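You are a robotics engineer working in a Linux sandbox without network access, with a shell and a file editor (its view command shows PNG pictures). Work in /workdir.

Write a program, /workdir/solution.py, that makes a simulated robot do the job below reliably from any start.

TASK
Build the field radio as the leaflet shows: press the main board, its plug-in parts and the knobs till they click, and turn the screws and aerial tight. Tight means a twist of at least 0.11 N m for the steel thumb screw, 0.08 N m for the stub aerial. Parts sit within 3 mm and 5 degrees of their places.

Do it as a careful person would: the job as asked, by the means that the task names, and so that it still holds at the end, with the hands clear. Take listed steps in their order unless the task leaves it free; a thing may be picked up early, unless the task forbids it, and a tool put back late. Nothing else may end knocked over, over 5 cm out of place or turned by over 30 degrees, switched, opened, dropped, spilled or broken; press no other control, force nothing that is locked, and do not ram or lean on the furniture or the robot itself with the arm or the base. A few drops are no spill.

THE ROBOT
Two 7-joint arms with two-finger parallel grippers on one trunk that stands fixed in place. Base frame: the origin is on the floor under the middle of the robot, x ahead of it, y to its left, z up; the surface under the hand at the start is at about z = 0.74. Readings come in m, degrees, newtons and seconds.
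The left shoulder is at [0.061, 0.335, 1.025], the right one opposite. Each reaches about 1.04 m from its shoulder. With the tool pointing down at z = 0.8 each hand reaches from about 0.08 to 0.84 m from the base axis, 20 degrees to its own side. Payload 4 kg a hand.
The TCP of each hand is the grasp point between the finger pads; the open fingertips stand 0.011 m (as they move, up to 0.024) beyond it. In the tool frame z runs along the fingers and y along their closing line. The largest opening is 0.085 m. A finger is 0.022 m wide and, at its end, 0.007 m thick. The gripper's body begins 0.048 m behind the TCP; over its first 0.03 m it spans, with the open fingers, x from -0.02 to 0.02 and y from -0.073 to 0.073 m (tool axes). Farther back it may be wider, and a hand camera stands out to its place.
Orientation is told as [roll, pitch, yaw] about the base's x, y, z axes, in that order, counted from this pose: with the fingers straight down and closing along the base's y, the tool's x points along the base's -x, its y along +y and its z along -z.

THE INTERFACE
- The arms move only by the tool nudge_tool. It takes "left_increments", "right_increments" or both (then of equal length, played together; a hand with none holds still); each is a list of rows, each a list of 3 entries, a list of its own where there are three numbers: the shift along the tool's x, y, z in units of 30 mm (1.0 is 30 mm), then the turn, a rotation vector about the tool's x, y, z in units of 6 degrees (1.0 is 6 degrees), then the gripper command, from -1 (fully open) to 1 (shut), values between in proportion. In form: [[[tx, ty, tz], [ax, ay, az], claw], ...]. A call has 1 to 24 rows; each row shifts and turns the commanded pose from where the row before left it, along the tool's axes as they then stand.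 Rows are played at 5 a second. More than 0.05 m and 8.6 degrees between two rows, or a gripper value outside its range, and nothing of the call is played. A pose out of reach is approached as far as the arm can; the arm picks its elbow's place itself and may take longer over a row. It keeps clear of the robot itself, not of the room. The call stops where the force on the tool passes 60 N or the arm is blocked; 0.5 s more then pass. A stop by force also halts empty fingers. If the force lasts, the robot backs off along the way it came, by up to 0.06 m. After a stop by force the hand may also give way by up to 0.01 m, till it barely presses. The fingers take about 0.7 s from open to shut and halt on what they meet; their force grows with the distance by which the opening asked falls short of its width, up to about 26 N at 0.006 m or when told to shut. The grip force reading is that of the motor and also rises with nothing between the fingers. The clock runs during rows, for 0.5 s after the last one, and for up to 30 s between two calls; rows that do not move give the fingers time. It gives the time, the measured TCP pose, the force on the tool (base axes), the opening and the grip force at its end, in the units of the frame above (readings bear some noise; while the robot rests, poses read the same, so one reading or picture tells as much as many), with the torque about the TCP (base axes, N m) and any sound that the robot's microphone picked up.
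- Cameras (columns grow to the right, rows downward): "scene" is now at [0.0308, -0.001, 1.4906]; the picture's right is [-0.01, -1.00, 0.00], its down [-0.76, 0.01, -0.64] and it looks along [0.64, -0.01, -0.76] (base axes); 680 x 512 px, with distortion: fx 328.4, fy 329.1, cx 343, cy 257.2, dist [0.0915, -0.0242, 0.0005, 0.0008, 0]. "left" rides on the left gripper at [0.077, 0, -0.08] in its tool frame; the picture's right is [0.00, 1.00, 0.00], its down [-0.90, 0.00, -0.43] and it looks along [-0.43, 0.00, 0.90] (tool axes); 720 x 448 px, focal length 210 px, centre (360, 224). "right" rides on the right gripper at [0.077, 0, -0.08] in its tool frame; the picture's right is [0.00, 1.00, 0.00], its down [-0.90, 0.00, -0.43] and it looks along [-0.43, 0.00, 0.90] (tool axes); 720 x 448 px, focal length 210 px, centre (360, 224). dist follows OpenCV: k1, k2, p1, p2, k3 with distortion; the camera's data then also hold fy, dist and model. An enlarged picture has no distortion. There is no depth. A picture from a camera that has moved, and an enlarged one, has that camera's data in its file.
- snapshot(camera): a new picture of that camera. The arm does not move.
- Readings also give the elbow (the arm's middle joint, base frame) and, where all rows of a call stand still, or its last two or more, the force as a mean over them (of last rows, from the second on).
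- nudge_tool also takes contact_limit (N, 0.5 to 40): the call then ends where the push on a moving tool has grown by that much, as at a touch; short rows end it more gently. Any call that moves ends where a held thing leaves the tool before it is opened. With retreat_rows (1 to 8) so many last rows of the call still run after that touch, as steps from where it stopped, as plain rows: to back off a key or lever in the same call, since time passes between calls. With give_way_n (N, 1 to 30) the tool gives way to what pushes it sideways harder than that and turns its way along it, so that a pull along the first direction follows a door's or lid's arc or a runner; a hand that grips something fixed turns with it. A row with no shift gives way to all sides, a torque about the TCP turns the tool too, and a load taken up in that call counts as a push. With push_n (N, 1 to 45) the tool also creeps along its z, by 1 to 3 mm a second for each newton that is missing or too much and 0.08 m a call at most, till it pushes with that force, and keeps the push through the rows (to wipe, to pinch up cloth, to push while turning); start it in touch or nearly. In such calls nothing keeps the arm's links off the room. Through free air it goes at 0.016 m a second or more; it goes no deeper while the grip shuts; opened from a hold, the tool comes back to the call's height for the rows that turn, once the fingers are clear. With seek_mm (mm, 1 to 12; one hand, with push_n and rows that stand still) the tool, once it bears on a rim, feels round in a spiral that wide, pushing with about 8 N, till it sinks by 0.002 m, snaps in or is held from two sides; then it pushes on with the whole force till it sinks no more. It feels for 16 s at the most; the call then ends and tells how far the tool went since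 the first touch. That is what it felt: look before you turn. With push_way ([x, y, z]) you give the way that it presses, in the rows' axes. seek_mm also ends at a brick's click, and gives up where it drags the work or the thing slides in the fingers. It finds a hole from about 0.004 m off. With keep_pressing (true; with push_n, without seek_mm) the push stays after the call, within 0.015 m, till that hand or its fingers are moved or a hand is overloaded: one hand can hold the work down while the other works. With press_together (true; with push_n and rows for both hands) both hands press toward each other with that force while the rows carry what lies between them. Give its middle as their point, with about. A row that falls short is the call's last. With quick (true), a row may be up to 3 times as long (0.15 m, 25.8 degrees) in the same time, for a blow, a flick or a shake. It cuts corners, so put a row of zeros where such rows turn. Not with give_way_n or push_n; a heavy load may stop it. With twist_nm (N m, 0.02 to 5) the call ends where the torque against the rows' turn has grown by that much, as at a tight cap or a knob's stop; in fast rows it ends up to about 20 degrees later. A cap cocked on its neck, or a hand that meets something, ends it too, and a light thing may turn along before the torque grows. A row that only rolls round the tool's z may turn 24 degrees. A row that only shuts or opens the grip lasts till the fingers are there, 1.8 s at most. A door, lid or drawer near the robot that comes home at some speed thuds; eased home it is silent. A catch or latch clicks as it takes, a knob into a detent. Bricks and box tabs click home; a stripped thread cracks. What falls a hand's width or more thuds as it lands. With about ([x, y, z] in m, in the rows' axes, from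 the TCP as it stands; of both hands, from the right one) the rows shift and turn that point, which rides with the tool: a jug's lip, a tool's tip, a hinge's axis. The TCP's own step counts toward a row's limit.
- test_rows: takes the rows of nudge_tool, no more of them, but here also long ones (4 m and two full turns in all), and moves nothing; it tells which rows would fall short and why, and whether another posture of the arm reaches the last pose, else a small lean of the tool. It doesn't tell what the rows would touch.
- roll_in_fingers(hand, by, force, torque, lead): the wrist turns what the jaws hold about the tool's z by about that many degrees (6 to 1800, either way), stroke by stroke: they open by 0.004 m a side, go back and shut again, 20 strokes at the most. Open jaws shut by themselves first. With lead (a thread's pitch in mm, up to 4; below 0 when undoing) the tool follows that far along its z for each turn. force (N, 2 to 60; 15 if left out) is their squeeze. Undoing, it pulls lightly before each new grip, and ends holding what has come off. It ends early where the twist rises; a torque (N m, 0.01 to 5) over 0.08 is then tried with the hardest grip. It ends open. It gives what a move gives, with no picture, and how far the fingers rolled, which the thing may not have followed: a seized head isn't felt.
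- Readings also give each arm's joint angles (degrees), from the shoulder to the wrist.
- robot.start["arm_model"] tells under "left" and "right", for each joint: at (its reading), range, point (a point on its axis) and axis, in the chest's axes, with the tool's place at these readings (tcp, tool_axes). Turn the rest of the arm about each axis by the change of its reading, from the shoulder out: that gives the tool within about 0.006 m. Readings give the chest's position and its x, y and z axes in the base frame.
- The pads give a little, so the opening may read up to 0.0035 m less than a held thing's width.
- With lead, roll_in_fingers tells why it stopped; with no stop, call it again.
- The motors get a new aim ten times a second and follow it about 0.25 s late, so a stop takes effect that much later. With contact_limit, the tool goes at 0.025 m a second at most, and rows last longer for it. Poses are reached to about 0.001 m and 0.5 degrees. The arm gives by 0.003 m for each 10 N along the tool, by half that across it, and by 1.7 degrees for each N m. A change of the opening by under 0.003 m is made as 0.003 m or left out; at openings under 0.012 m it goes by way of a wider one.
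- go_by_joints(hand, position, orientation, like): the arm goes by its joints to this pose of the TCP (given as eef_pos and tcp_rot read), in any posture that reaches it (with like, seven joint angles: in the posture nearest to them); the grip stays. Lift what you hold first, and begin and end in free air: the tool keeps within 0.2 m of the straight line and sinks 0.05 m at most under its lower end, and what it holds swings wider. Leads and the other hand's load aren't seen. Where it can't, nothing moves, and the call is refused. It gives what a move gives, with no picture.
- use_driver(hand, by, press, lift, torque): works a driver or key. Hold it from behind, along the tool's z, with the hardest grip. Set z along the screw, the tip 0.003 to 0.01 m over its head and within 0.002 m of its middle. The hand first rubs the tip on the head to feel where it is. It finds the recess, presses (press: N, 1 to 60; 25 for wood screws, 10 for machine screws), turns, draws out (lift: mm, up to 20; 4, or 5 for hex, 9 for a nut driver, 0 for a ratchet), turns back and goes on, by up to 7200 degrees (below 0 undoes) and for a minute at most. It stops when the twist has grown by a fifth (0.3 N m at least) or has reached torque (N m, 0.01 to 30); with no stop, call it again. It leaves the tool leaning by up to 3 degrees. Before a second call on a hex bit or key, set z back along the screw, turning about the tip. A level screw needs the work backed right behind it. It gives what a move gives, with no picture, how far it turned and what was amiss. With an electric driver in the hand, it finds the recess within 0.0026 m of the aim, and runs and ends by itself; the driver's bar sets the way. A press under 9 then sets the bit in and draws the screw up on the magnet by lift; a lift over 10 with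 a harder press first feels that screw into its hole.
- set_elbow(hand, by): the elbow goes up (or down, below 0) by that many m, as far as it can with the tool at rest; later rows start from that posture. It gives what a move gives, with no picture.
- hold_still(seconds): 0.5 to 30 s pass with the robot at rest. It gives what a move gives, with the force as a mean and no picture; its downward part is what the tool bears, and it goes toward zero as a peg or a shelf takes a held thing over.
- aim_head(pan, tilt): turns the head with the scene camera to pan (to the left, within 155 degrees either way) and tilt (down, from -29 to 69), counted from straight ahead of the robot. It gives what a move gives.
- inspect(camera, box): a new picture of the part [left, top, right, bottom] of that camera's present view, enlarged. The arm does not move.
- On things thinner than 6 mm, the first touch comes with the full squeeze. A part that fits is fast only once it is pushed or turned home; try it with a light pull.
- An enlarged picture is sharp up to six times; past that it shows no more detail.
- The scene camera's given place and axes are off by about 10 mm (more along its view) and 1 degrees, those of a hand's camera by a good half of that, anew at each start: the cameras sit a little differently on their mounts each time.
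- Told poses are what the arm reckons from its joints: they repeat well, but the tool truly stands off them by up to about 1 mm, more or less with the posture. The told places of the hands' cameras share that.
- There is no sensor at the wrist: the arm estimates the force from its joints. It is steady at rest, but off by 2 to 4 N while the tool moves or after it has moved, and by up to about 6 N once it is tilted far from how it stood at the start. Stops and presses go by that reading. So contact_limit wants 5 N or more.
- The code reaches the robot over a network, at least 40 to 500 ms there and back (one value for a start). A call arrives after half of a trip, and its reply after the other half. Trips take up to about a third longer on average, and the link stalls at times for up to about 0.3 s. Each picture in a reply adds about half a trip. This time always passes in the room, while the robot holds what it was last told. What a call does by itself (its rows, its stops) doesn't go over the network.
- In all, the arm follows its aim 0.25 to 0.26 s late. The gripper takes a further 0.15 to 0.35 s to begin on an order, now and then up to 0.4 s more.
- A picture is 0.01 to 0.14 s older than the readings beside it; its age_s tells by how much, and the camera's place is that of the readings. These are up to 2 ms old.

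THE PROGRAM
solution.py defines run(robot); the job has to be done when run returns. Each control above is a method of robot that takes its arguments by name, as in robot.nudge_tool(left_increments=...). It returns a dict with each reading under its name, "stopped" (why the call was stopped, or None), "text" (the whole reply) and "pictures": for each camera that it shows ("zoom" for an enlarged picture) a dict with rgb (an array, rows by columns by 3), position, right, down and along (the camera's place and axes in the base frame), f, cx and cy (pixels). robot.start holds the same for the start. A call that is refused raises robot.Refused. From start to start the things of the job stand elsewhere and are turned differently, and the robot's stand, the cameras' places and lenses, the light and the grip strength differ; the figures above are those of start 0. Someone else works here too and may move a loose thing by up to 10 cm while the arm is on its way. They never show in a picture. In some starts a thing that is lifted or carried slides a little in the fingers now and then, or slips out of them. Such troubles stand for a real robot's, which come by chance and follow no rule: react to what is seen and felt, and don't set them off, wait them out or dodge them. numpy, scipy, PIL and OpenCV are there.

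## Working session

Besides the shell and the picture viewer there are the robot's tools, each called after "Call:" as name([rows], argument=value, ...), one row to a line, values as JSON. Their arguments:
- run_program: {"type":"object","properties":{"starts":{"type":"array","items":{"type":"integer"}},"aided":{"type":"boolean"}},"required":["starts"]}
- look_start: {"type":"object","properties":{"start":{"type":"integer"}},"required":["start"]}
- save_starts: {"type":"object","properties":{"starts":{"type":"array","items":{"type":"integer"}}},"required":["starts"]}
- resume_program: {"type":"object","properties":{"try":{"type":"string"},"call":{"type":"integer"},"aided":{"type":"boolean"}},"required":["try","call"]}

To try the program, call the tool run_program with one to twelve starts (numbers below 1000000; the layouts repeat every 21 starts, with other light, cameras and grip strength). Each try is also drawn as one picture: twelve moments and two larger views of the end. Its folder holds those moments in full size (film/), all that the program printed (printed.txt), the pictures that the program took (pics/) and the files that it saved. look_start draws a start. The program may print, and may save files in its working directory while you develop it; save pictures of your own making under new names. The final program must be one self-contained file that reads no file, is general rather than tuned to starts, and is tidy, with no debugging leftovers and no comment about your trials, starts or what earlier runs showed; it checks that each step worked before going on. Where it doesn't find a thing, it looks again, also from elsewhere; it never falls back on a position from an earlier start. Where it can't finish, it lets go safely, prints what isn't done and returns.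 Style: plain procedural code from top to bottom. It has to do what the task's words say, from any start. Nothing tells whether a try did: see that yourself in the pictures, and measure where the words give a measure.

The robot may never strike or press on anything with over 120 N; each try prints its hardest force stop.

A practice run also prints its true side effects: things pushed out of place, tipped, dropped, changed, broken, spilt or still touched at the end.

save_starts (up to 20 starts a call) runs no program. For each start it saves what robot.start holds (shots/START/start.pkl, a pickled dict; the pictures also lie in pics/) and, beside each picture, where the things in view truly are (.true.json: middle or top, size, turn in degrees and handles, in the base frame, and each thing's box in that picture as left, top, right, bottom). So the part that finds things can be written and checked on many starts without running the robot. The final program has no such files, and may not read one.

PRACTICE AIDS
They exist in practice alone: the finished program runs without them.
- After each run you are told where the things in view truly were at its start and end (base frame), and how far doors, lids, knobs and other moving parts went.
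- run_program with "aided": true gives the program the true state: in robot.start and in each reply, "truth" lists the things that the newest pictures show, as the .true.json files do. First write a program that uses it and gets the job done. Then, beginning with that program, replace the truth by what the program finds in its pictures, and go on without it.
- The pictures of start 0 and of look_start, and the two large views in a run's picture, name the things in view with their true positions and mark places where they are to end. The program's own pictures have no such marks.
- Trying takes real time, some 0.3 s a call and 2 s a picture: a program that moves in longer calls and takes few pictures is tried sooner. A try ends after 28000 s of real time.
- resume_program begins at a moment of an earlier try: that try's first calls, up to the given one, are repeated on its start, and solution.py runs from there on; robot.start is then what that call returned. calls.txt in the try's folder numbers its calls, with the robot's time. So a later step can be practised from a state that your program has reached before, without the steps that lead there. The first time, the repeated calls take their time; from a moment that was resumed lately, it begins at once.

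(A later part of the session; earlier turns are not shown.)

```bash
cd /workdir && cat src/c_fit.py src/d_search.py src/d_world.py
```

```text
# ---------------------------------------------------------------- fitting models to pictures

def project(view, points):
    p = apply(inverse(view['pose']), points)
    return view['centre'] + view['f'] * p[..., :2] / np.maximum(p[..., 2:], 1)


def in_picture(view, uv, margin=0):
    h, w = view['image'].shape[:2]
    return (uv[..., 0] >= margin) & (uv[..., 0] < w - 1 - margin) & (uv[..., 1] >= margin) & (uv[..., 1] < h - 1 - margin)


def shown(view, uv):
    """Which of these pixels lie in the picture and are not masked."""
    result = in_picture(view, uv, 4)
    result[result] = view['mask'][tuple(uv[result].round().astype(int).T[::-1])] == 0
    return result


def match_edges(view, m, T, reach):
    """For the model's visible edge points, the likeliest edge in the picture within reach (mm) across them."""
    i = np.flatnonzero(visible_edges(m, apply(inverse(T), view['pose'][:3, 3])))
    points = apply(T, m['edges'][i, 0])
    uv = project(view, points)
    seen = shown(view, uv)
    for screen, place in view.get('screens', ()):
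        seen[seen] = ~hidden_by(screen, apply(inverse(place), points[seen]), apply(inverse(place), view['pose'][:3, 3]))
    i, points, uv = i[seen], points[seen], uv[seen]
    if not len(i):
        return None
    scale = view['f'] / np.linalg.norm(points - view['pose'][:3, 3], axis=1).mean()
    along = project(view, points + 0.1 * m['edges'][i, 1] @ T[:3, :3].T) - uv
    length = np.linalg.norm(along, axis=1) / (0.1 * scale)
    along = unit(along)
    normal = along[:, ::-1] * [1, -1]
    reach = max(reach * scale, 2.0)
    steps = np.arange(-int(reach) - 2, int(reach) + 3)
    grid = uv[:, None, None] + steps[:, None, None] * normal[:, None, None] + np.array([-1.5, 0, 1.5])[:, None] * along[:, None, None]
    grid = grid.reshape(len(i), -1, 2).astype(np.float32)
    strips = cv2.remap(view['image'], grid[..., 0], grid[..., 1], cv2.INTER_LINEAR, borderMode=cv2.BORDER_REPLICATE)
    strips = strips.reshape(len(i), len(steps), 3, 3)
    profile = strips.mean(2)
    across = np.linalg.norm(profile[:, 2:] - profile[:, :-2], axis=2) / 2
    sideways = np.linalg.norm(strips[:, 1:-1, 2] - strips[:, 1:-1, 0], axis=2) / 3
    contrast = (across - sideways).clip(0) / (profile[:, 1:-1].mean(2) + 30)
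    left, mid, right = across[:, :-2], across[:, 1:-1], across[:, 2:]
    strength = contrast[:, 1:-1] / (contrast[:, 1:-1] + 0.04) * ((mid >= left) & (mid > right))
    k = (strength * np.exp(-0.5 * (steps[2:-2] / (0.7 * reach)) ** 2)).argmax(1)
    rows = np.arange(len(i))
    left, mid, right = left[rows, k], mid[rows, k], right[rows, k]
    offset = steps[2:-2][k] + (0.5 * (left - right) / np.minimum(left - 2 * mid + right, -1e-6)).clip(-1, 1)
    return {'index': i, 'normal': normal, 'target': uv + normal * offset[:, None], 'scale': scale,
            'offset': offset / scale, 'length': length, 'weight': strength[rows, k] ** 2 * length}


def edge_errors(view, m, T, match):
    uv = project(view, apply(T, m['edges'][match['index'], 0]))
    return np.sum((uv - match['target']) * match['normal'], 1) / match['scale']


def refine(views, m, T, spread, reaches, axes=np.eye(3)):
    """The pose near T whose edges fit the pictures best; spread says how far it may go along and about the axes."""
    frame, prior, x = pose(apply(T, m['middle']), axes), 1 / np.square(spread), np.zeros(6)

    def moved(x):
        return frame @ step_of(x) @ inverse(frame) @ T

    def errors(x, matches):
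        return np.concatenate([edge_errors(view, m, moved(x), match) for view, match in matches])

    for reach in reaches:
        matches = [(view, match) for view in views if (match := match_edges(view, m, moved(x), reach))]
        if not matches:
            break
        e = errors(x, matches)
        J = np.stack([(errors(x + d, matches) - e) / 0.01 for d in 0.01 * np.eye(6)], 1)
        weight, dx = np.concatenate([match['weight'] for _, match in matches]), np.zeros(6)
        for width in (0.6, 0.4, 0.3, 0.25):
            w = weight / (1 + ((e + J @ dx) / (width * reach)) ** 2) ** 2 / reach ** 2
            dx = -np.linalg.solve(J.T @ (J * w[:, None]) + np.diag(prior), J.T @ (w * e) + prior * x)
        x = x + dx
    return moved(x)


def support(views, m, T, reach=0.5):
    """The share of the model's visible edges that the pictures bear out."""
    matches = [match for view in views if (match := match_edges(view, m, T, reach))]
    found = sum(np.sum(match['length'] * (match['weight'] > 0.1 * match['length'])
                       * (np.abs(match['offset']) < max(0.7 * reach, 1.2 / match['scale']))) for match in matches)
    return found / max(sum(match['length'].sum() for match in matches), 1)


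def best_fit(views, m, starts, spread, reaches=(1.2, 0.8, 0.5, 0.4)):
    """Of the fits from these poses, that which the pictures bear out best."""
    return max((refine(views, m, T, spread, reaches) for T in starts), key=lambda T: support(views, m, T, 0.4))


def settle(views, m, T, spread):
    """Shakes a fit loose from edges that it has caught by mistake."""
    jolts = np.r_[np.eye(6), -np.eye(6)] * np.minimum(spread, (1.2, 1.2, 2, 1, 1, 1))
    jolts = jolts[np.abs(jolts).max(1) > 0.35]
    for _ in range(2):
        frame = pose(apply(T, m['middle']))
        rivals = np.array([frame @ step_of(jolt) @ inverse(frame) @ T for jolt in jolts])
        fit = best_fit(views, m, [T, *rivals], spread, (0.8, 0.5, 0.4))
        T, moved = fit, gap(fit, T)[0]
        if moved < 0.3:
            break
    return T


# ---------------------------------------------------------------- colours

# Log red and log blue over green, counted from the mat's; the least share of that tint that glare leaves;
# its spread; and the range of log brightness against the surroundings.
NEUTRAL = np.array([0.12, -0.06], np.float32)
COLOURS = {'mat': (0, 0, 1, 0.025, -0.9, 0.4), 'wood': (0.28, -0.37, 0.6, 0.045, -0.8, 0.5),
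           'black': (0.12, -0.06, 1, 0.08, -3, -0.6), 'hole': (0.05, -0.1, 1, 0.15, -3, -0.5),
           'metal': (0.12, -0.06, 1, 0.05, -0.6, 1.5), 'steel': (0.12, -0.06, 1, 0.06, -1.3, 1.5), 'grey': (0.12, -0.06, 1, 0.06, -1, 0.5),
           'olive': (0.05, -0.33, 0.6, 0.04, -1.2, 0.3), 'screen': (0.03, -0.3, 0.3, 0.04, -0.3, 0.6),
           'green': (-0.42, -0.48, 0.3, 0.07, -0.8, 0.6), 'blue': (-0.35, 0.6, 0.3, 0.11, -1.5, 0.3),
           'purple': (0.52, 0.66, 0.3, 0.1, -1.6, 0.3), 'red': (1.3, -0.2, 0.2, 0.1, -1.4, 0.4),
           'orange': (0.76, -0.8, 0.5, 0.12, -1.2, 0.6), 'brass': (0.43, -0.85, 0.5, 0.1, -0.8, 0.7)}
MATERIALS = list(COLOURS)


def tints(rgb):
    level = np.log(rgb + np.float32(12))
    return level[..., ::2] - level[..., 1:2]


def mat_tint(rgb):
    """The tint that this camera gives the pale blue mat."""
    found, usual = tints(rgb[::2, ::2][rgb[::2, ::2].min(2) > 50]), np.array([-0.08, -0.01], np.float32)
    for width in (0.09, 0.06, 0.04, 0.03):
        near = np.linalg.norm(found - usual, axis=1) < width
        usual = np.median(found[near], axis=0) if near.any() else usual
    return usual


def surroundings(rgb, scale):
    """The brightness round each pixel."""
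    small = cv2.resize(rgb.mean(2).astype(np.uint8), None, fx=0.3 / scale, fy=0.3 / scale, interpolation=cv2.INTER_AREA)
    return cv2.resize(cv2.medianBlur(cv2.copyMakeBorder(small, *[13] * 4, cv2.BORDER_REFLECT), 27)[13:-13, 13:-13], rgb.shape[1::-1])


def colour_maps(rgb, around, cast, materials):
    """For each material, how much each pixel speaks for it rather than for the bare bench."""
    tint, brightness = tints(rgb) - cast - NEUTRAL, np.log((rgb.mean(2) + 12) / (around + 12))

    def likeness(name):
        red, blue, least, spread, darkest, brightest = COLOURS[name]
        pure = np.float32((red, blue)) - NEUTRAL
        share = np.clip(tint @ pure / (pure @ pure + 1e-9), least, 1.4)
        off = np.square(tint - share[..., None] * pure).sum(2) / spread ** 2
        return np.exp(-0.5 * (off + np.square((brightness - brightness.clip(darkest, brightest)) / 0.2)))

    bench = {name: 3 * likeness(name) for name in ('mat', 'wood')}
    maps = []
    for name in materials:
        other = sum(likely for ground, likely in bench.items() if ground != name)
        mirrored = 0.8 if name in ('metal', 'steel') else 0.2
        maps.append(np.log((likeness(name) + mirrored * other) / (other + 0.2) + 1e-6).clip(-1.5, 1.5))
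    return maps


# ---------------------------------------------------------------- searching pictures for models

def sphere(count):
    z = 1 - (2 * np.arange(count) + 1) / count
    a = np.arange(count) * np.pi * (3 - np.sqrt(5))
    return np.c_[np.sqrt(1 - z ** 2) * np.cos(a), np.sqrt(1 - z ** 2) * np.sin(a), z]


SIGHTS = sphere(300)
BINS = 8


def grid(*axes):
    return np.stack(np.meshgrid(*axes, indexing='ij'), -1).reshape(-1, len(axes)).astype(float)


def span(half, step):
    return step * np.arange(-round(half / step), round(half / step) + 1)


def spread_over(weights, count):
    return np.searchsorted(np.cumsum(weights), (np.arange(count) + 0.5) / count * np.sum(weights))


def aspect(m, sight):
    """What a model shows from one side: points, the way a line runs at each, the map that speaks for it, and its weight."""
    if sight not in m['aspects']:
        eye = m['middle'] + 270 * SIGHTS[sight]
        point, tangent = m['edges'][visible_edges(m, eye), :2].transpose(1, 0, 2)
        across = np.cross(tangent, SIGHTS[sight])
        inside = [hidden_by(m, p + 3 * (p - eye), eye) for p in (point + unit(across), point - unit(across))]
        outward = unit(across) * (1.0 * inside[1] - inside[0])[:, None]
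        lengths = m['spacing'] * np.linalg.norm(across, axis=1)
        outline = lengths * (inside[0] != inside[1])
        lengths = outline + (lengths - outline) * min(1, 0.8 * outline.sum() / (np.sum(lengths - outline) + 1))
        areas = visible_faces(m, eye) * (2 * m['spacing']) ** 2
        ribs = areas * m['ribbed']
        count = int(np.clip(1.6 * m['size'].max(), 44, 300))
        i, j, k, n = spread_over(lengths, count), spread_over(ribs, 12), spread_over(outline, count // 2), spread_over(areas, count)
        colour = np.unique(m['materials'], return_inverse=True)[1]
        parts = [(point[i], tangent[i], 0, lengths.sum() / len(i)),
                 (m['faces'][j, 0], Z, BINS, 3 * ribs.sum() / np.sqrt(areas.sum()) / len(j)),
                 (point[k] + 3 * outward[k], 0, 2 * BINS, 0.4 * outline.sum() / len(k)),
                 (m['dots'], 0, 2 * BINS + 1, 6.0 * ~hidden_by(m, m['dots'], eye) * (SIGHTS[sight, 2] > 0.3)),
                 (m['faces'][n, 0], 0, 2 * BINS + 2 + colour[n], 3 * np.sqrt(areas.sum()) / count)]
        columns = [(p, np.zeros_like(p) + way, np.zeros(len(p), int) + layer, np.zeros(len(p), np.float32) + np.float32(weight))
                   for p, way, layer, weight in parts]
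        m['aspects'][sight] = [np.concatenate(column) for column in zip(*columns)]
    return m['aspects'][sight]


def blank(view, solids, T, margin=0.0):
    """Marks the pixels that these solids cover as telling nothing."""
    for s in solids:
        outline = cv2.convexHull(project(view, apply(T, s['hull'].points)).clip(-9999, 9999).round().astype(np.int32))
        cv2.fillConvexPoly(view['mask'], outline, 1)
        cv2.polylines(view['mask'], [outline], True, 1, int(2 * margin) + 1)


def scale_at(view, point):
    """Pixels per mm."""
    return view['f'] / max(apply(inverse(view['pose']), point)[2], 30)


def edge_maps(image, width):
    """For each of some directions, how clear an edge runs within width pixels; then the same for a grain of many lines."""
    gx, gy = (cv2.Sobel(cv2.GaussianBlur(image, (0, 0), 0.6), -1, *d, scale=1 / 8) for d in ((1, 0), (0, 1)))
    xx, xy, yy = (np.einsum('ijk,ijk->ij', a, b) for a, b in ((gx, gx), (gx, gy), (gy, gy)))
    a = np.arange(BINS, dtype=np.float32)[:, None, None] * np.float32(np.pi / BINS)
    across = np.sqrt((yy * np.cos(a) ** 2 - xy * np.sin(2 * a) + xx * np.sin(a) ** 2).clip(0))
    contrast = np.square((across - np.roll(across, BINS // 2, 0)).clip(0) / (image.mean(2) + 30))
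    disc = cv2.getStructuringElement(cv2.MORPH_ELLIPSE, (width, width))
    maps = [cv2.dilate(c / (c + 0.05 ** 2), disc) for c in contrast]
    grain = [cv2.blur(c / (c + 0.02 ** 2), (7, 7)) for c in contrast]
    return [e - 0.2 - 0.5 * cv2.blur(e, (3 * width + 8,) * 2) for e in maps] + [(3 * g - 0.5).clip(max=1) for g in grain]


def dot_map(image, scale, width):
    """How clear a small round spot lies within width pixels."""
    level = np.log(cv2.GaussianBlur(image.mean(2), (0, 0), 0.55 * scale) + 30)
    xx, xy, yy = (cv2.Sobel(level, -1, *d, scale=scale ** 2 / 4) for d in ((2, 0), (1, 1), (0, 2)))
    weaker = np.square((np.abs(xx + yy) / 2 - np.hypot((xx - yy) / 2, xy)).clip(0))
    return cv2.dilate(weaker / (weaker + 0.05 ** 2), np.ones((width, width))) - 0.3


def corner_map(image):
    """Where edges of several directions meet, as they do on things but not in the wood's grain."""
    level = np.log(cv2.GaussianBlur(image, (0, 0), 0.6) + 30)
    gx, gy = (cv2.Sobel(level, -1, *d, scale=1 / 8) for d in ((1, 0), (0, 1)))
    xx, xy, yy = (cv2.GaussianBlur(np.sum(a * b, 2), (0, 0), 4) for a, b in ((gx, gx), (gx, gy), (gy, gy)))
    weaker = np.sqrt(((xx + yy) / 2 - np.hypot((xx - yy) / 2, xy)).clip(0))
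    return (weaker / 0.025 - 0.5).clip(-0.5, 1.5)


def window(view, corner, size, zoom):
    """Part of a picture, made smaller: its colours, the brightness round them, and which pixels tell something."""
    layers = np.dstack([view['rgb'], view['around']])
    (left, top), (w, h) = corner, np.round(size / zoom).astype(int)
    place = np.float32([[1, 0, -left], [0, 1, -top]])
    part = cv2.resize(cv2.warpAffine(layers, place, (w, h), flags=cv2.INTER_NEAREST, borderMode=cv2.BORDER_REPLICATE),
                      tuple(size), interpolation=cv2.INTER_AREA).astype(np.float32)
    mask = cv2.warpAffine(view['mask'], place, (w, h), flags=cv2.INTER_NEAREST, borderValue=1)
    return np.ascontiguousarray(part[..., :3]), part[..., 3], cv2.resize(mask, tuple(size)) == 0


def oddness(m, poses):
    """From 0 where a model lies in a way that is usual for it, to 1 far from any such way."""
    tilt = angle_between(poses[:, :3, 2], Z)
    return (np.abs(tilt[:, None] - m['usual']).min(1) / 45).clip(max=1)


def scores(views, m, poses, offsets=np.zeros((1, 3)), slack=0.5):
    """How well each of the poses, moved by each of the offsets, accounts for the pictures, within some slack (mm)."""
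    total = np.zeros((len(poses), len(offsets)), np.float32)
    middle = apply(poses, m['middle']).mean(0)
    for view in views:
        zoom = min(1.0, max(2.0 if m['ribbed'].any() else 1.0, 1 / slack) / scale_at(view, middle))
        sights, which = np.unique((unit(apply(inverse(poses), view['pose'][:3, 3]) - m['middle']) @ SIGHTS.T).argmax(1), return_inverse=True)
        points, ways, layers, weights = (np.array(a)[which] for a in zip(*(aspect(m, sight) for sight in sights)))
        uv = project(view, apply(poses, points))
        along = project(view, apply(poses, points + ways)) - uv
        layers = layers + np.round(np.arctan2(along[..., 1], along[..., 0]) / np.pi * BINS).astype(int) % BINS
        moves = np.round((project(view, middle + offsets) - project(view, middle)) * zoom).astype(int)
        margin = (np.abs(moves).max() + 8) / zoom
        uv = uv.clip(-margin, np.add(view['mask'].shape[::-1], margin))
        corner = np.floor(uv.min((0, 1)) - margin)
        w, h = size = np.ceil((uv.max((0, 1)) + margin - corner) * zoom).astype(int)
        rgb, around, telling = window(view, corner, size, zoom)
        scale = zoom * scale_at(view, middle)
        width = 2 * round(slack * scale) + 1
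        colours = colour_maps(rgb, around, view['cast'], np.unique(m['materials']))
        halo = -np.max(colours, 0).clip(0)
        maps = (np.array(edge_maps(rgb, width) + [halo, dot_map(rgb, scale, width)] + colours, np.float32) * telling).ravel()
        u, v = np.moveaxis(((uv - corner + 0.5) * zoom).astype(int), -1, 0)
        cells = (layers * h + v) * w + u
        steps, which = np.unique(moves @ (1, w), return_inverse=True)
        total += np.stack([np.einsum('ij,ij->i', maps.take(cells + step), weights) for step in steps], 1)[:, which]
    return total / len(views) * (1 - 0.15 * oddness(m, poses))[:, None]


def apart(m, A, poses):
    """How far a model's corners lie apart at two poses, on average, after allowing for its symmetry."""
    points = m['corners'][::1 + len(m['corners']) // 12]
    twins = apply(A @ spin(np.arange(m['fold']) * 360 / m['fold']), points)
    return np.linalg.norm(apply(poses, points)[..., None, :, :] - twins, axis=-1).mean(-1).min(-1)


def best_of(views, m, poses, offsets, slack, count, distinct):
    """The best few poses of a search, no two of them alike."""
    table = scores(views, m, poses, offsets, slack)
    i, j = np.unravel_index(np.argsort(-table, axis=None)[:60 * count], table.shape)
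    found, kept = pose(offsets[j]) @ poses[i], []
    while len(found) and len(kept) < count:
        kept.append(found[0])
        found = found[apart(m, found[0], found) > distinct]
    return np.array(kept)


def polish(views, m, poses, spread):
    """Fits the model from each of the poses; gives the best fit and its score."""
    fits = np.array([refine(views, m, T, spread, (1.6, 1, 0.6)) for T in poses])
    merit = np.mean([scores([view], m, fits, grid(span(1, 0.5), span(1, 0.5), [0])).max(1) for view in views], 0)
    return fits[merit.argmax()], merit.max()


def attitudes(m, upright=False):
    """Every way the model may lie, evenly spaced, with its middle over the origin and its lowest point on z = 0."""
    ups = grid(*[range(-2, 3)] * 3)
    ups = unit(ups[(np.abs(ups).max(1) == 2) & (np.degrees(np.arctan2(ups[:, 1], ups[:, 0])) % 360 < 360 / m['fold'])])
    if m['fold'] == ROUND:
        ups = apply(turn(np.outer(np.arange(0, 181, 15), Y)), Z)
    yaws = np.arange(0, 360, 15 if m['size'][0] < 100 else 3)
    poses = (spin(yaws)[:, None] @ swing(Z[None] if upright else ups, Z) @ pose(-m['middle'])).reshape(-1, 4, 4)
    return pose(-np.outer(apply(poses, m['corners'])[..., 2].min(1), Z)) @ poses


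def views_of(views, point, count=2):
    """The views that show the surroundings of a point best, each from a place of its own."""
    def worth(view):
        return shown(view, project(view, point + grid(span(16, 8), span(16, 8), [0]))).sum() * scale_at(view, point) ** 0.1

    chosen = []
    for view in sorted(views, key=worth, reverse=True):
        if worth(view) > 8 and all(gap(view['pose'], other['pose'])[0] > 5 for other in chosen):
            chosen.append(view)
    return chosen[:count]


def plan_view(views, material, height, lowest=-1.5, cell=2.0):
    """From above: how much each place at this height looks like a material; 0 where it wasn't seen."""
    corner, size = PLAN_CORNER, (PLAN_SIZE[0] // 2, PLAN_SIZE[1] // 2)
    total, seen = np.zeros((2, *size), np.float32)
    ground = np.array([(0, 0), (0, 100), (100, 0), (100, 100)], np.float32)
    for view in views:
        if 'colours' not in view:
            zoom = min(1.0, 0.8 / view['scale'])
            rgb, around, _ = window(view, (0, 0), np.round(np.multiply(view['mask'].shape[::-1], zoom)).astype(int), zoom)
            view['colours'] = dict(zip(MATERIALS, np.float16(colour_maps(rgb, around, view['cast'], MATERIALS))))
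            view['colours']['corners'] = corner_map(rgb)
        likely = cv2.resize(np.float32(view['colours'][material]).clip(lowest), view['mask'].shape[::-1])
        near = view['pose'][:3, 3] + view['pose'][:3, 2] * 100
        spots = ground + np.float32((near[:2] - corner) / cell - 50)
        uv = project(view, np.c_[corner + cell * spots, np.full(4, height)])
        to_plan = cv2.getPerspectiveTransform(np.float32(uv), spots[:, ::-1].copy())
        telling = np.float32(view['mask'] == 0)
        total += cv2.warpPerspective(likely * telling, to_plan, size[::-1])
        seen += cv2.warpPerspective(telling, to_plan, size[::-1])
    return total / np.maximum(seen, 1)


def peaks(plan, width, count, least=0.1):
    """The cells where a plan, evened out over some width, is highest."""
    even = cv2.GaussianBlur(plan.clip(0), (0, 0), width / 3)
    top = np.argwhere((even == cv2.dilate(even, np.ones((int(width) | 1,) * 2, np.uint8))) & (even > least))
    return top[np.argsort(-even[tuple(top.T)])[:count]]


def home_in(views, m, T, reach):
    """The pose of a large upright thing that stands within reach (mm) of T, and its score."""
    for step in (reach / 7, max(1.0, reach / 20), 1.0):
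        ray = unit(T[:3, 3] - views[0]['pose'][:3, 3])
        poses = (pose(np.outer(span(min(8 * step, 20), min(2 * step, 5)), ray))[:, None] @ T @ spin(span(1.8 * step, 0.6 * step))).reshape(-1, 4, 4)
        found = best_of(views, m, poses, grid(span(7 * step, step), span(7 * step, step), [0]), step, 4, 2)
        T = found[0]
    return polish(views, m, found, (3, 3, 5, 2, 2, 2))


# ---------------------------------------------------------------- the relief: how high things stand, per square mm

TABLE = 740
PLAN_CORNER = np.array([250, -800])
PLAN_SIZE = (850, 1750)


def cells_of(points):
    cell = (np.asarray(points)[..., :2] - PLAN_CORNER + 0.5).astype(int)
    return cell[..., 0].clip(0, PLAN_SIZE[0] - 1), cell[..., 1].clip(0, PLAN_SIZE[1] - 1)


def clearance(relief, points):
    """How far the lowest of the points stays above the relief."""
    return (points[..., 2] - relief[cells_of(points)]).min(-1)


def upright_crossing(planes, xy):
    """The heights between which plumb lines run inside a convex shape."""
    slope = np.where(np.abs(planes[:, 2]) < 1e-6, 1e-6, planes[:, 2])
    z = -(xy @ planes[:, :2].T + planes[:, 3]) / slope
    return np.where(slope < 0, z, -np.inf).max(1), np.where(slope > 0, z, np.inf).min(1)


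def imprint(m, T):
    """The cells under a model, with the height of its top over each."""
    parts = []
    for s, (outer, inner, _, _) in zip(m['solids'], m['shapes']):
        corners = apply(T, s['hull'].points)[:, :2]
        xy = grid(*(np.arange(np.floor(low), high + 1) for low, high in zip(corners.min(0), corners.max(0))))
        bottom, top = upright_crossing(outer @ inverse(T) - (0, 0, 0, 0.3), xy)
        if inner is not None:
            floor, rim = upright_crossing(inner @ inverse(T) + (0, 0, 0, 0.2), xy)
            top = np.where((floor < rim) & (rim > top - 0.7), floor - 0.6, top)
        parts.append(np.c_[xy, top][top > bottom])
    points = np.vstack(parts)
    return cells_of(points), points[:, 2].astype(np.float32) - 0.3


def new_thing(kind, T):
    thing = {'kind': kind, 'model': MODELS[kind], 'seat': None, 'fast': False, 'sure': False, 'last seen': None,
             'misses': 0, 'troubles': 0}
    put(thing, T)
    return thing


def put(thing, T):
    """Notes where a thing is; None while it is in a hand or lost."""
    thing['pose'] = T
    thing['imprint'] = None if T is None else imprint(thing['model'], T)


def lose(thing, point):
    """Notes that a thing is no longer where it was, but may be near a point."""
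    put(thing, None)
    thing.update({'last seen': point, 'seat': None, 'fast': False, 'sure': False})


def middle_of(thing):
    return apply(thing['pose'], thing['model']['middle'])


def standing(job, *but):
    return [thing for thing in job['things'] if thing['pose'] is not None and not any(thing is other for other in but)]


def named(job, kind):
    return [thing for thing in job['things'] if thing['kind'] == kind]


def fitted(job):
    return [thing for thing in job['things'] if thing['seat'] is not None]


def loose(job):
    return [thing for thing in job['things'] if thing['seat'] is None]


def relief_of(job, *but):
    relief = job['ground'].copy()
    for thing in standing(job, *but):
        np.maximum.at(relief, *thing['imprint'])
    return relief


def padded(relief, by):
    return cv2.dilate(relief, cv2.getStructuringElement(cv2.MORPH_ELLIPSE, (2 * by + 1,) * 2))


def update_relief(job):
    job['padded relief'] = padded(np.maximum(relief_of(job), job['ground'] + 12), 12)
```

```bash
cd /workdir && cat src/e_robot.py
```

```text
# ---------------------------------------------------------------- the arms

HANDS = ('left', 'right')
DOWN = turn((0, 180, 0))
SIDE = {'left': 1, 'right': -1}
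SHOULDER = {'left': np.array([60, 330, 1025]), 'right': np.array([60, -330, 1025])}
UPPER_ARM, FOREARM, WRIST = 420.8, 314.3, 309.5
REACH = 730
PARKED = {'left': np.array([400, 520, 1020]), 'right': np.array([400, -520, 1020])}
MOUNT = shift(77, 0, -80) @ turn((0, -25.48, 0)) @ spin(90)


class Trouble(Exception):
    """A step did not work out; it may be tried again."""


def call(job, name, **arguments):
    try:
        reply = getattr(job['robot'], name)(**arguments)
    except job['robot'].Refused as refusal:
        raise Trouble(f'{name} was refused: {refusal}') from None
    trace(job, name, arguments, reply) #dev
    if 'left_eef_pos' in reply:
        take_readings(job, reply)
    return reply


def take_readings(job, reply):
    job['now'] = reply
    for hand in HANDS:
        axes = Rotation.from_euler('xyz', reply[f'{hand}_tcp_rot'], degrees=True).as_matrix()
        job['tool'][hand] = pose(1000 * np.array(reply[f'{hand}_eef_pos']), axes) @ DOWN


def tool_of(job, hand):
    return job['tool'][hand]


def joints_of(job, hand):
    return job['now'][f'{hand}_joint angles']


def opening_of(job, hand):
    return 1000 * job['now'][f'{hand}_gripper_width']


def force_of(job, hand):
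    return np.array(job['now'][f'{hand}_contact_force'])


def lean_of(T):
    """How far the tool is tilted from pointing down."""
    return angle_between(T[..., :3, 2], -Z)


def arm_of(hand, T):
    """From the shoulder to the middle of the wrist."""
    return T[..., :3, 3] - WRIST * T[..., :3, 2] - SHOULDER[hand]


def forearm_of(hand, T):
    """With the elbow up: the way the forearm points, and the way its underside faces."""
    arm = arm_of(hand, T)
    length = np.linalg.norm(arm, axis=-1, keepdims=True)
    slope = np.arccos(np.clip((length ** 2 + FOREARM ** 2 - UPPER_ARM ** 2) / (2 * length * FOREARM), -1, 1))
    ahead = unit(arm)
    up = unit(Z - ahead * ahead[..., 2:])
    return np.cos(slope) * ahead - np.sin(slope) * up, -np.sin(slope) * ahead - np.cos(slope) * up


def roll_of(hand, T):
    """About what the last joint reads at a tool pose."""
    forearm = forearm_of(hand, T)[0]
    across, along = np.sum(forearm * T[..., :3, 1], -1), np.sum(forearm * T[..., :3, 0], -1)
    return -SIDE[hand] * np.degrees(np.arctan2(across, along))


def in_reach(hand, T, spare=0.0):
    """Whether the arm gets to a pose without overstretching and without its wrist flipping over."""
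    arm, (forearm, underside), pointing = arm_of(hand, T), forearm_of(hand, T), T[..., :3, 2]
    return ((np.linalg.norm(arm, axis=-1) < REACH - spare) & (arm[..., 0] > 150) & (np.abs(roll_of(hand, T)) < 152)
            & (angle_between(forearm, pointing) < 108) & (angle_between(underside, pointing) < 76))


def drawn_in(hand, T):
    """Poses moved toward the shoulder where they are out of reach."""
    arm = arm_of(hand, T)
    excess = np.linalg.norm(arm[..., :2], axis=-1) - np.sqrt(REACH ** 2 - arm[..., 2] ** 2)
    return pose(-unit(arm * (1, 1, 0)) * excess.clip(0)[..., None]) @ T


def straight(A, B, step=48.0, angle=8.4):
    """Evenly spaced poses from A (left out) to B."""
    distance, turned = gap(A, B)
    count = max(1, int(np.ceil(max(distance / step, turned / angle))))
    s = np.arange(1, count + 1)[:, None] / count
    return pose(A[:3, 3] + s * (B[:3, 3] - A[:3, 3]), (A @ turn(s * rotvec_of(inverse(A) @ B)))[:, :3, :3])


def rows_of(job, hand, path):
    poses = np.concatenate([[tool_of(job, hand)], path])
    steps = inverse(poses[:-1]) @ poses[1:]
    return [[(move / 30).tolist(), (rotvec / 6).tolist(), job['claw'][hand]]
            for move, rotvec in zip(steps[:, :3, 3], rotvec_of(steps))]


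def check_hold(job, hand):
    if job['held'][hand] and ('left the tool' in str(job['now']['stopped']) or opening_of(job, hand) < 3):
        (thing, held), job['held'][hand] = job['held'][hand], None
        lose(thing, apply(tool_of(job, hand) @ held, thing['model']['middle']))
        raise Trouble(f"the {thing['kind']} slipped out of the fingers")


def play(job, hand, path, **options):
    rows = rows_of(job, hand, path)
    for i in range(0, len(rows), 24):
        reply = call(job, 'nudge_tool', **{f'{hand}_increments': rows[i:i + 24]}, **options)
        check_hold(job, hand)
        if reply['stopped']:
            break
    return reply


def move(job, hand, B, step=48.0, **options):
    return play(job, hand, straight(tool_of(job, hand), B, step), **options)


def stay(job, hand, rows=1, **options):
    return play(job, hand, [tool_of(job, hand)] * rows, **options)


def set_claw(job, hand, opening):
    job['claw'][hand] = float(np.clip(1 - opening / 42.5, -1, 1))


def grip(job, hand, opening):
    set_claw(job, hand, opening)
    return stay(job, hand)


def feasible(job, hand, path):
    picks = np.unique(np.linspace(0, len(path) - 1, 24).round().astype(int))
    return 'every row' in call(job, 'test_rows', **{f'{hand}_increments': rows_of(job, hand, path[picks])})['text']


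def crossings(job, hand, A, B):
    """Ways from A to B that move the wrist in a line, one for each sense of turning; the likelier comes first."""
    tilts = [rotvec_of(swing(-Z, T[:3, 2])) for T in (A, B)]
    yaws = [rotvec_of(turn(-tilt) @ T @ DOWN)[2] for tilt, T in zip(tilts, (A, B))]
    short = wrapped(yaws[1] - yaws[0])
    ways = []
    for sweep in (short, short - np.copysign(360, short)):
        s = np.linspace(0, 1, 61)[:, None]
        axes = (turn(tilts[0] + s * (tilts[1] - tilts[0])) @ spin(yaws[0] + s[:, 0] * sweep) @ DOWN)[:, :3, :3]
        wrists = [apply(T, -WRIST * Z) for T in (A, B)]
        position = wrists[0] + s * (wrists[1] - wrists[0]) + WRIST * axes[:, :, 2]
        position[:, 2] = A[2, 3] + s[:, 0] * (B[2, 3] - A[2, 3])
        way = pose(position, axes)
        rolls = np.unwrap(roll_of(hand, way), period=360)
        ways.append((abs(rolls[-1] - rolls[0] + joints_of(job, hand)[6]), way))
    return [way for _, way in sorted(ways, key=lambda item: item[0])]


def headroom(job, hand, tools):
    """How far the hand and its load stay above everything at these poses."""
    points = np.vstack([p[::3] for p in gripper_points(round(max(opening_of(job, hand), 42.5 * (1 - job['claw'][hand]))))])
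    if job['held'][hand]:
        thing, held = job['held'][hand]
        points = np.vstack([points, apply(held, thing['model']['edges'][::5, 0])])
    return clearance(job['padded relief'], apply(tools, points))


def lifted_clear(job, hand, way):
    """A way raised so that the hand and its load pass over everything."""
    heights = way[:, 2, 3] + np.maximum(0, 15 - headroom(job, hand, way))
    heights = np.minimum(np.maximum.accumulate(heights), np.maximum.accumulate(heights[::-1])[::-1])
    raised = way.copy()
    raised[:, 2, 3] = heights
    return np.concatenate([straight(way[0], raised[0], 4), raised[1:], straight(raised[-1], way[-1], 4)])


def paced(A, path):
    """As few poses of a path as the limits of a row allow."""
    poses = np.concatenate([[A], path])
    distance, angle = gap(poses[:-1], poses[1:])
    bends = angle_between(*(np.diff(poses[i:len(poses) - 1 + i, :3, 3], axis=0) + 1e-6 for i in (0, 1)))
    corners = np.r_[(bends > 35) & (np.minimum(distance[:-1], distance[1:]) > 1), True]
    kept, last = [], A
    for i, T in enumerate(path):
        if corners[i] or np.any(np.greater(gap(last, path[i + 1]), (48, 8.4))):
            kept.extend(straight(last, T))
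            last = T
    return np.array(kept)


def travel(job, hand, B):
    """Takes the tool to a pose, over whatever lies between."""
    B = drawn_in(hand, B)
    for _ in range(3):
        A = tool_of(job, hand)
        for way in crossings(job, hand, A, B) * (joints_of(job, hand)[5] > 0):
            path = paced(A, drawn_in(hand, lifted_clear(job, hand, way)))
            if len(path) < 4 or feasible(job, hand, path):
                play(job, hand, path)
                break
        else:
            change_posture(job, hand, B)
        if np.all(np.less(gap(tool_of(job, hand), B), (15, 3))):
            return raise_elbow(job, hand)
    job['beyond'][hand].append(B)
    raise Trouble(f'the {hand} arm did not get where it should')


def raise_elbow(job, hand):
    T = tool_of(job, hand)
    sag = (apply(T, -WRIST * Z) - FOREARM * forearm_of(hand, T)[0])[2] - 1000 * job['now'][f'{hand}_elbow'][2]
    if sag > 30:
        call(job, 'set_elbow', hand=hand, by=float(sag - 10) / 1000)
        check_hold(job, hand)


def change_posture(job, hand, B):
    """Goes by the joints, well above the bench, where rows alone cannot."""
    A, above = drawn_in(hand, np.array([shift(z=max(0, 960 - T[2, 3])) @ T for T in (tool_of(job, hand), B)]))
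    move(job, hand, A)
    call(job, 'go_by_joints', hand=hand, position=(above[:3, 3] / 1000).tolist(),
         orientation=Rotation.from_matrix((above @ DOWN)[:3, :3]).as_euler('xyz', degrees=True).tolist(),
         like=[*job['robot'].start[f'{hand}_joint angles'][:6], float(roll_of(hand, above))])
    check_hold(job, hand)


def park(job, hand):
    if np.linalg.norm(tool_of(job, hand)[:3, 3] - PARKED[hand]) > 30:
        poses = pose(PARKED[hand]) @ spin(np.arange(0, 360, 10)) @ DOWN
        travel(job, hand, poses[np.abs(roll_of(hand, poses) - np.clip(joints_of(job, hand)[6], -90, 90)).argmin()])


def take_turn(job, hand):
    """Gets the other arm out of the way."""
    park(job, HANDS[1 - HANDS.index(hand)])


# ---------------------------------------------------------------- the hand cameras

def camera_pose(picture):
    u, _, vt = np.linalg.svd(np.stack([picture['right'], picture['down'], picture['along']], 1))
    return pose(1000 * np.array(picture['position']), u @ vt)


def wide_view(job, hand, T):
    """The geometry of the hand camera's whole picture with the tool at T."""
    lens = job['lens'][hand]
    return {'pose': T @ MOUNT @ lens['error'], 'f': lens['f'], 'centre': lens['centre']}


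def view_of(job, hand, shot, point):
    """A picture of what lies round a point, made ready for searching and fitting.

    The camera's told place gives the tool's pose more steadily than a move's reply does, but for a constant offset.
    """
    lens, tool = job['lens'][hand], camera_pose(shot) @ inverse(MOUNT)
    lens['offsets'].append(tool[:3, 3] - tool_of(job, hand)[:3, 3])
    job['tool'][hand] = tool = pose(-np.median(lens['offsets'], axis=0)) @ tool
    view = {'hand': hand, 'tool': tool, 'pose': tool @ MOUNT @ lens['error'], 'f': shot['f'], 'cast': lens['cast'],
            'centre': np.array([shot['cx'], shot['cy']]) - 0.5, 'rgb': shot['rgb'], 'opening': opening_of(job, hand),
            'image': cv2.GaussianBlur(shot['rgb'].astype(np.float32), (0, 0), 0.8), 'load': job['held'][hand]}
    view['scale'] = scale_at(view, point)
    view['around'] = surroundings(view['rgb'], view['scale'])
    mask_fingers(view)
    return view


def mask_fingers(view):
    view['mask'] = np.zeros(view['rgb'].shape[:2], np.uint8)
    blank(view, pad_solids(view['opening']) + finger_solids(view['opening']), view['tool'], view['f'] / 120)


def picture(job, hand, points):
    """A view enlarged as far as it can be with all these points in it."""
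    size = job['lens'][hand]['size']
    uv = project(wide_view(job, hand, tool_of(job, hand)), points)
    half = size / 2 * np.clip((np.ptp(uv, axis=0) / size).max(), 1 / 6, 1)
    middle = np.clip((uv.min(0) + uv.max(0)) / 2, half, size - half)
    corners = [int(c) for c in np.r_[middle - half, middle + half].round()]
    return view_of(job, hand, call(job, 'inspect', camera=hand, box=corners)['pictures']['zoom'], points.mean(0))


TILTS = [np.zeros(3)] + [tilt * apply(spin(way), X) for tilt in (15, 30, 45, 60) for way in range(0, 360, 45)]
ATTITUDES = np.array([turn(tilt) @ spin(yaw) @ DOWN for tilt in TILTS for yaw in range(0, 360, 30)])


def look_pose(job, hand, eye, points, roll):
    """The handiest tool pose that puts the camera at the eye and shows the points ahead of the fingers, and its cost."""
    T = pose(eye - apply(ATTITUDES, MOUNT[:3, 3])) @ ATTITUDES
    seen = apply(inverse(T @ MOUNT), points)
    across, down = np.moveaxis(seen[..., :2] / np.maximum(seen[..., 2:], 1), -1, 0)
    shown = (np.abs(across).max(1) < 1.3) & (down.min(1) > -1.0) & (down.max(1) < 0.45)
    cost = np.abs(roll_of(hand, T) - roll) / 60 + lean_of(T) / 40 + 2 * np.hypot(across.mean(1), down.mean(1))
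    hand_points = np.vstack([p[::3] for p in gripper_points(85)])
    for i in sorted(np.flatnonzero(shown & in_reach(hand, T, 3)), key=cost.__getitem__):
        if clearance(job['padded relief'], apply(T[i], hand_points)) > 15:
            return T[i], cost[i]
    return None, np.inf


def look(job, hand, eyes, points, roll=None):
    """A view of the points from the best of the (eye, cost) pairs, or None where the hand gets to none."""
    roll = joints_of(job, hand)[6] if roll is None else roll
    options = [(*look_pose(job, hand, eye, points, roll), extra) for eye, extra in eyes]
    T = min(options, key=lambda option: option[1] + option[2])[0]
    if T is None:
        return None
    take_turn(job, hand)
    set_claw(job, hand, 85)
    travel(job, hand, T)
    return picture(job, hand, points)


def new_job(robot):
    job = {'robot': robot, 'tool': {}, 'claw': dict.fromkeys(HANDS, -1.0), 'held': dict.fromkeys(HANDS), 'lens': {},
           'beyond': {hand: [] for hand in HANDS}, 'things': [], 'mistaken': [], 'searches': 0, 'reviewed': [], 'at work': None,
           'ground': np.full(PLAN_SIZE, TABLE + 140, np.float32)}
    take_readings(job, robot.start)
    update_relief(job)
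    for hand in HANDS:
        first = robot.start['pictures'][hand]
        job['lens'][hand] = {'error': pose(), 'offsets': [], 'f': first['f'], 'centre': np.array([first['cx'], first['cy']]),
                             'size': np.array(first['rgb'].shape[1::-1]), 'cast': mat_tint(first['rgb'])}
    return job
```

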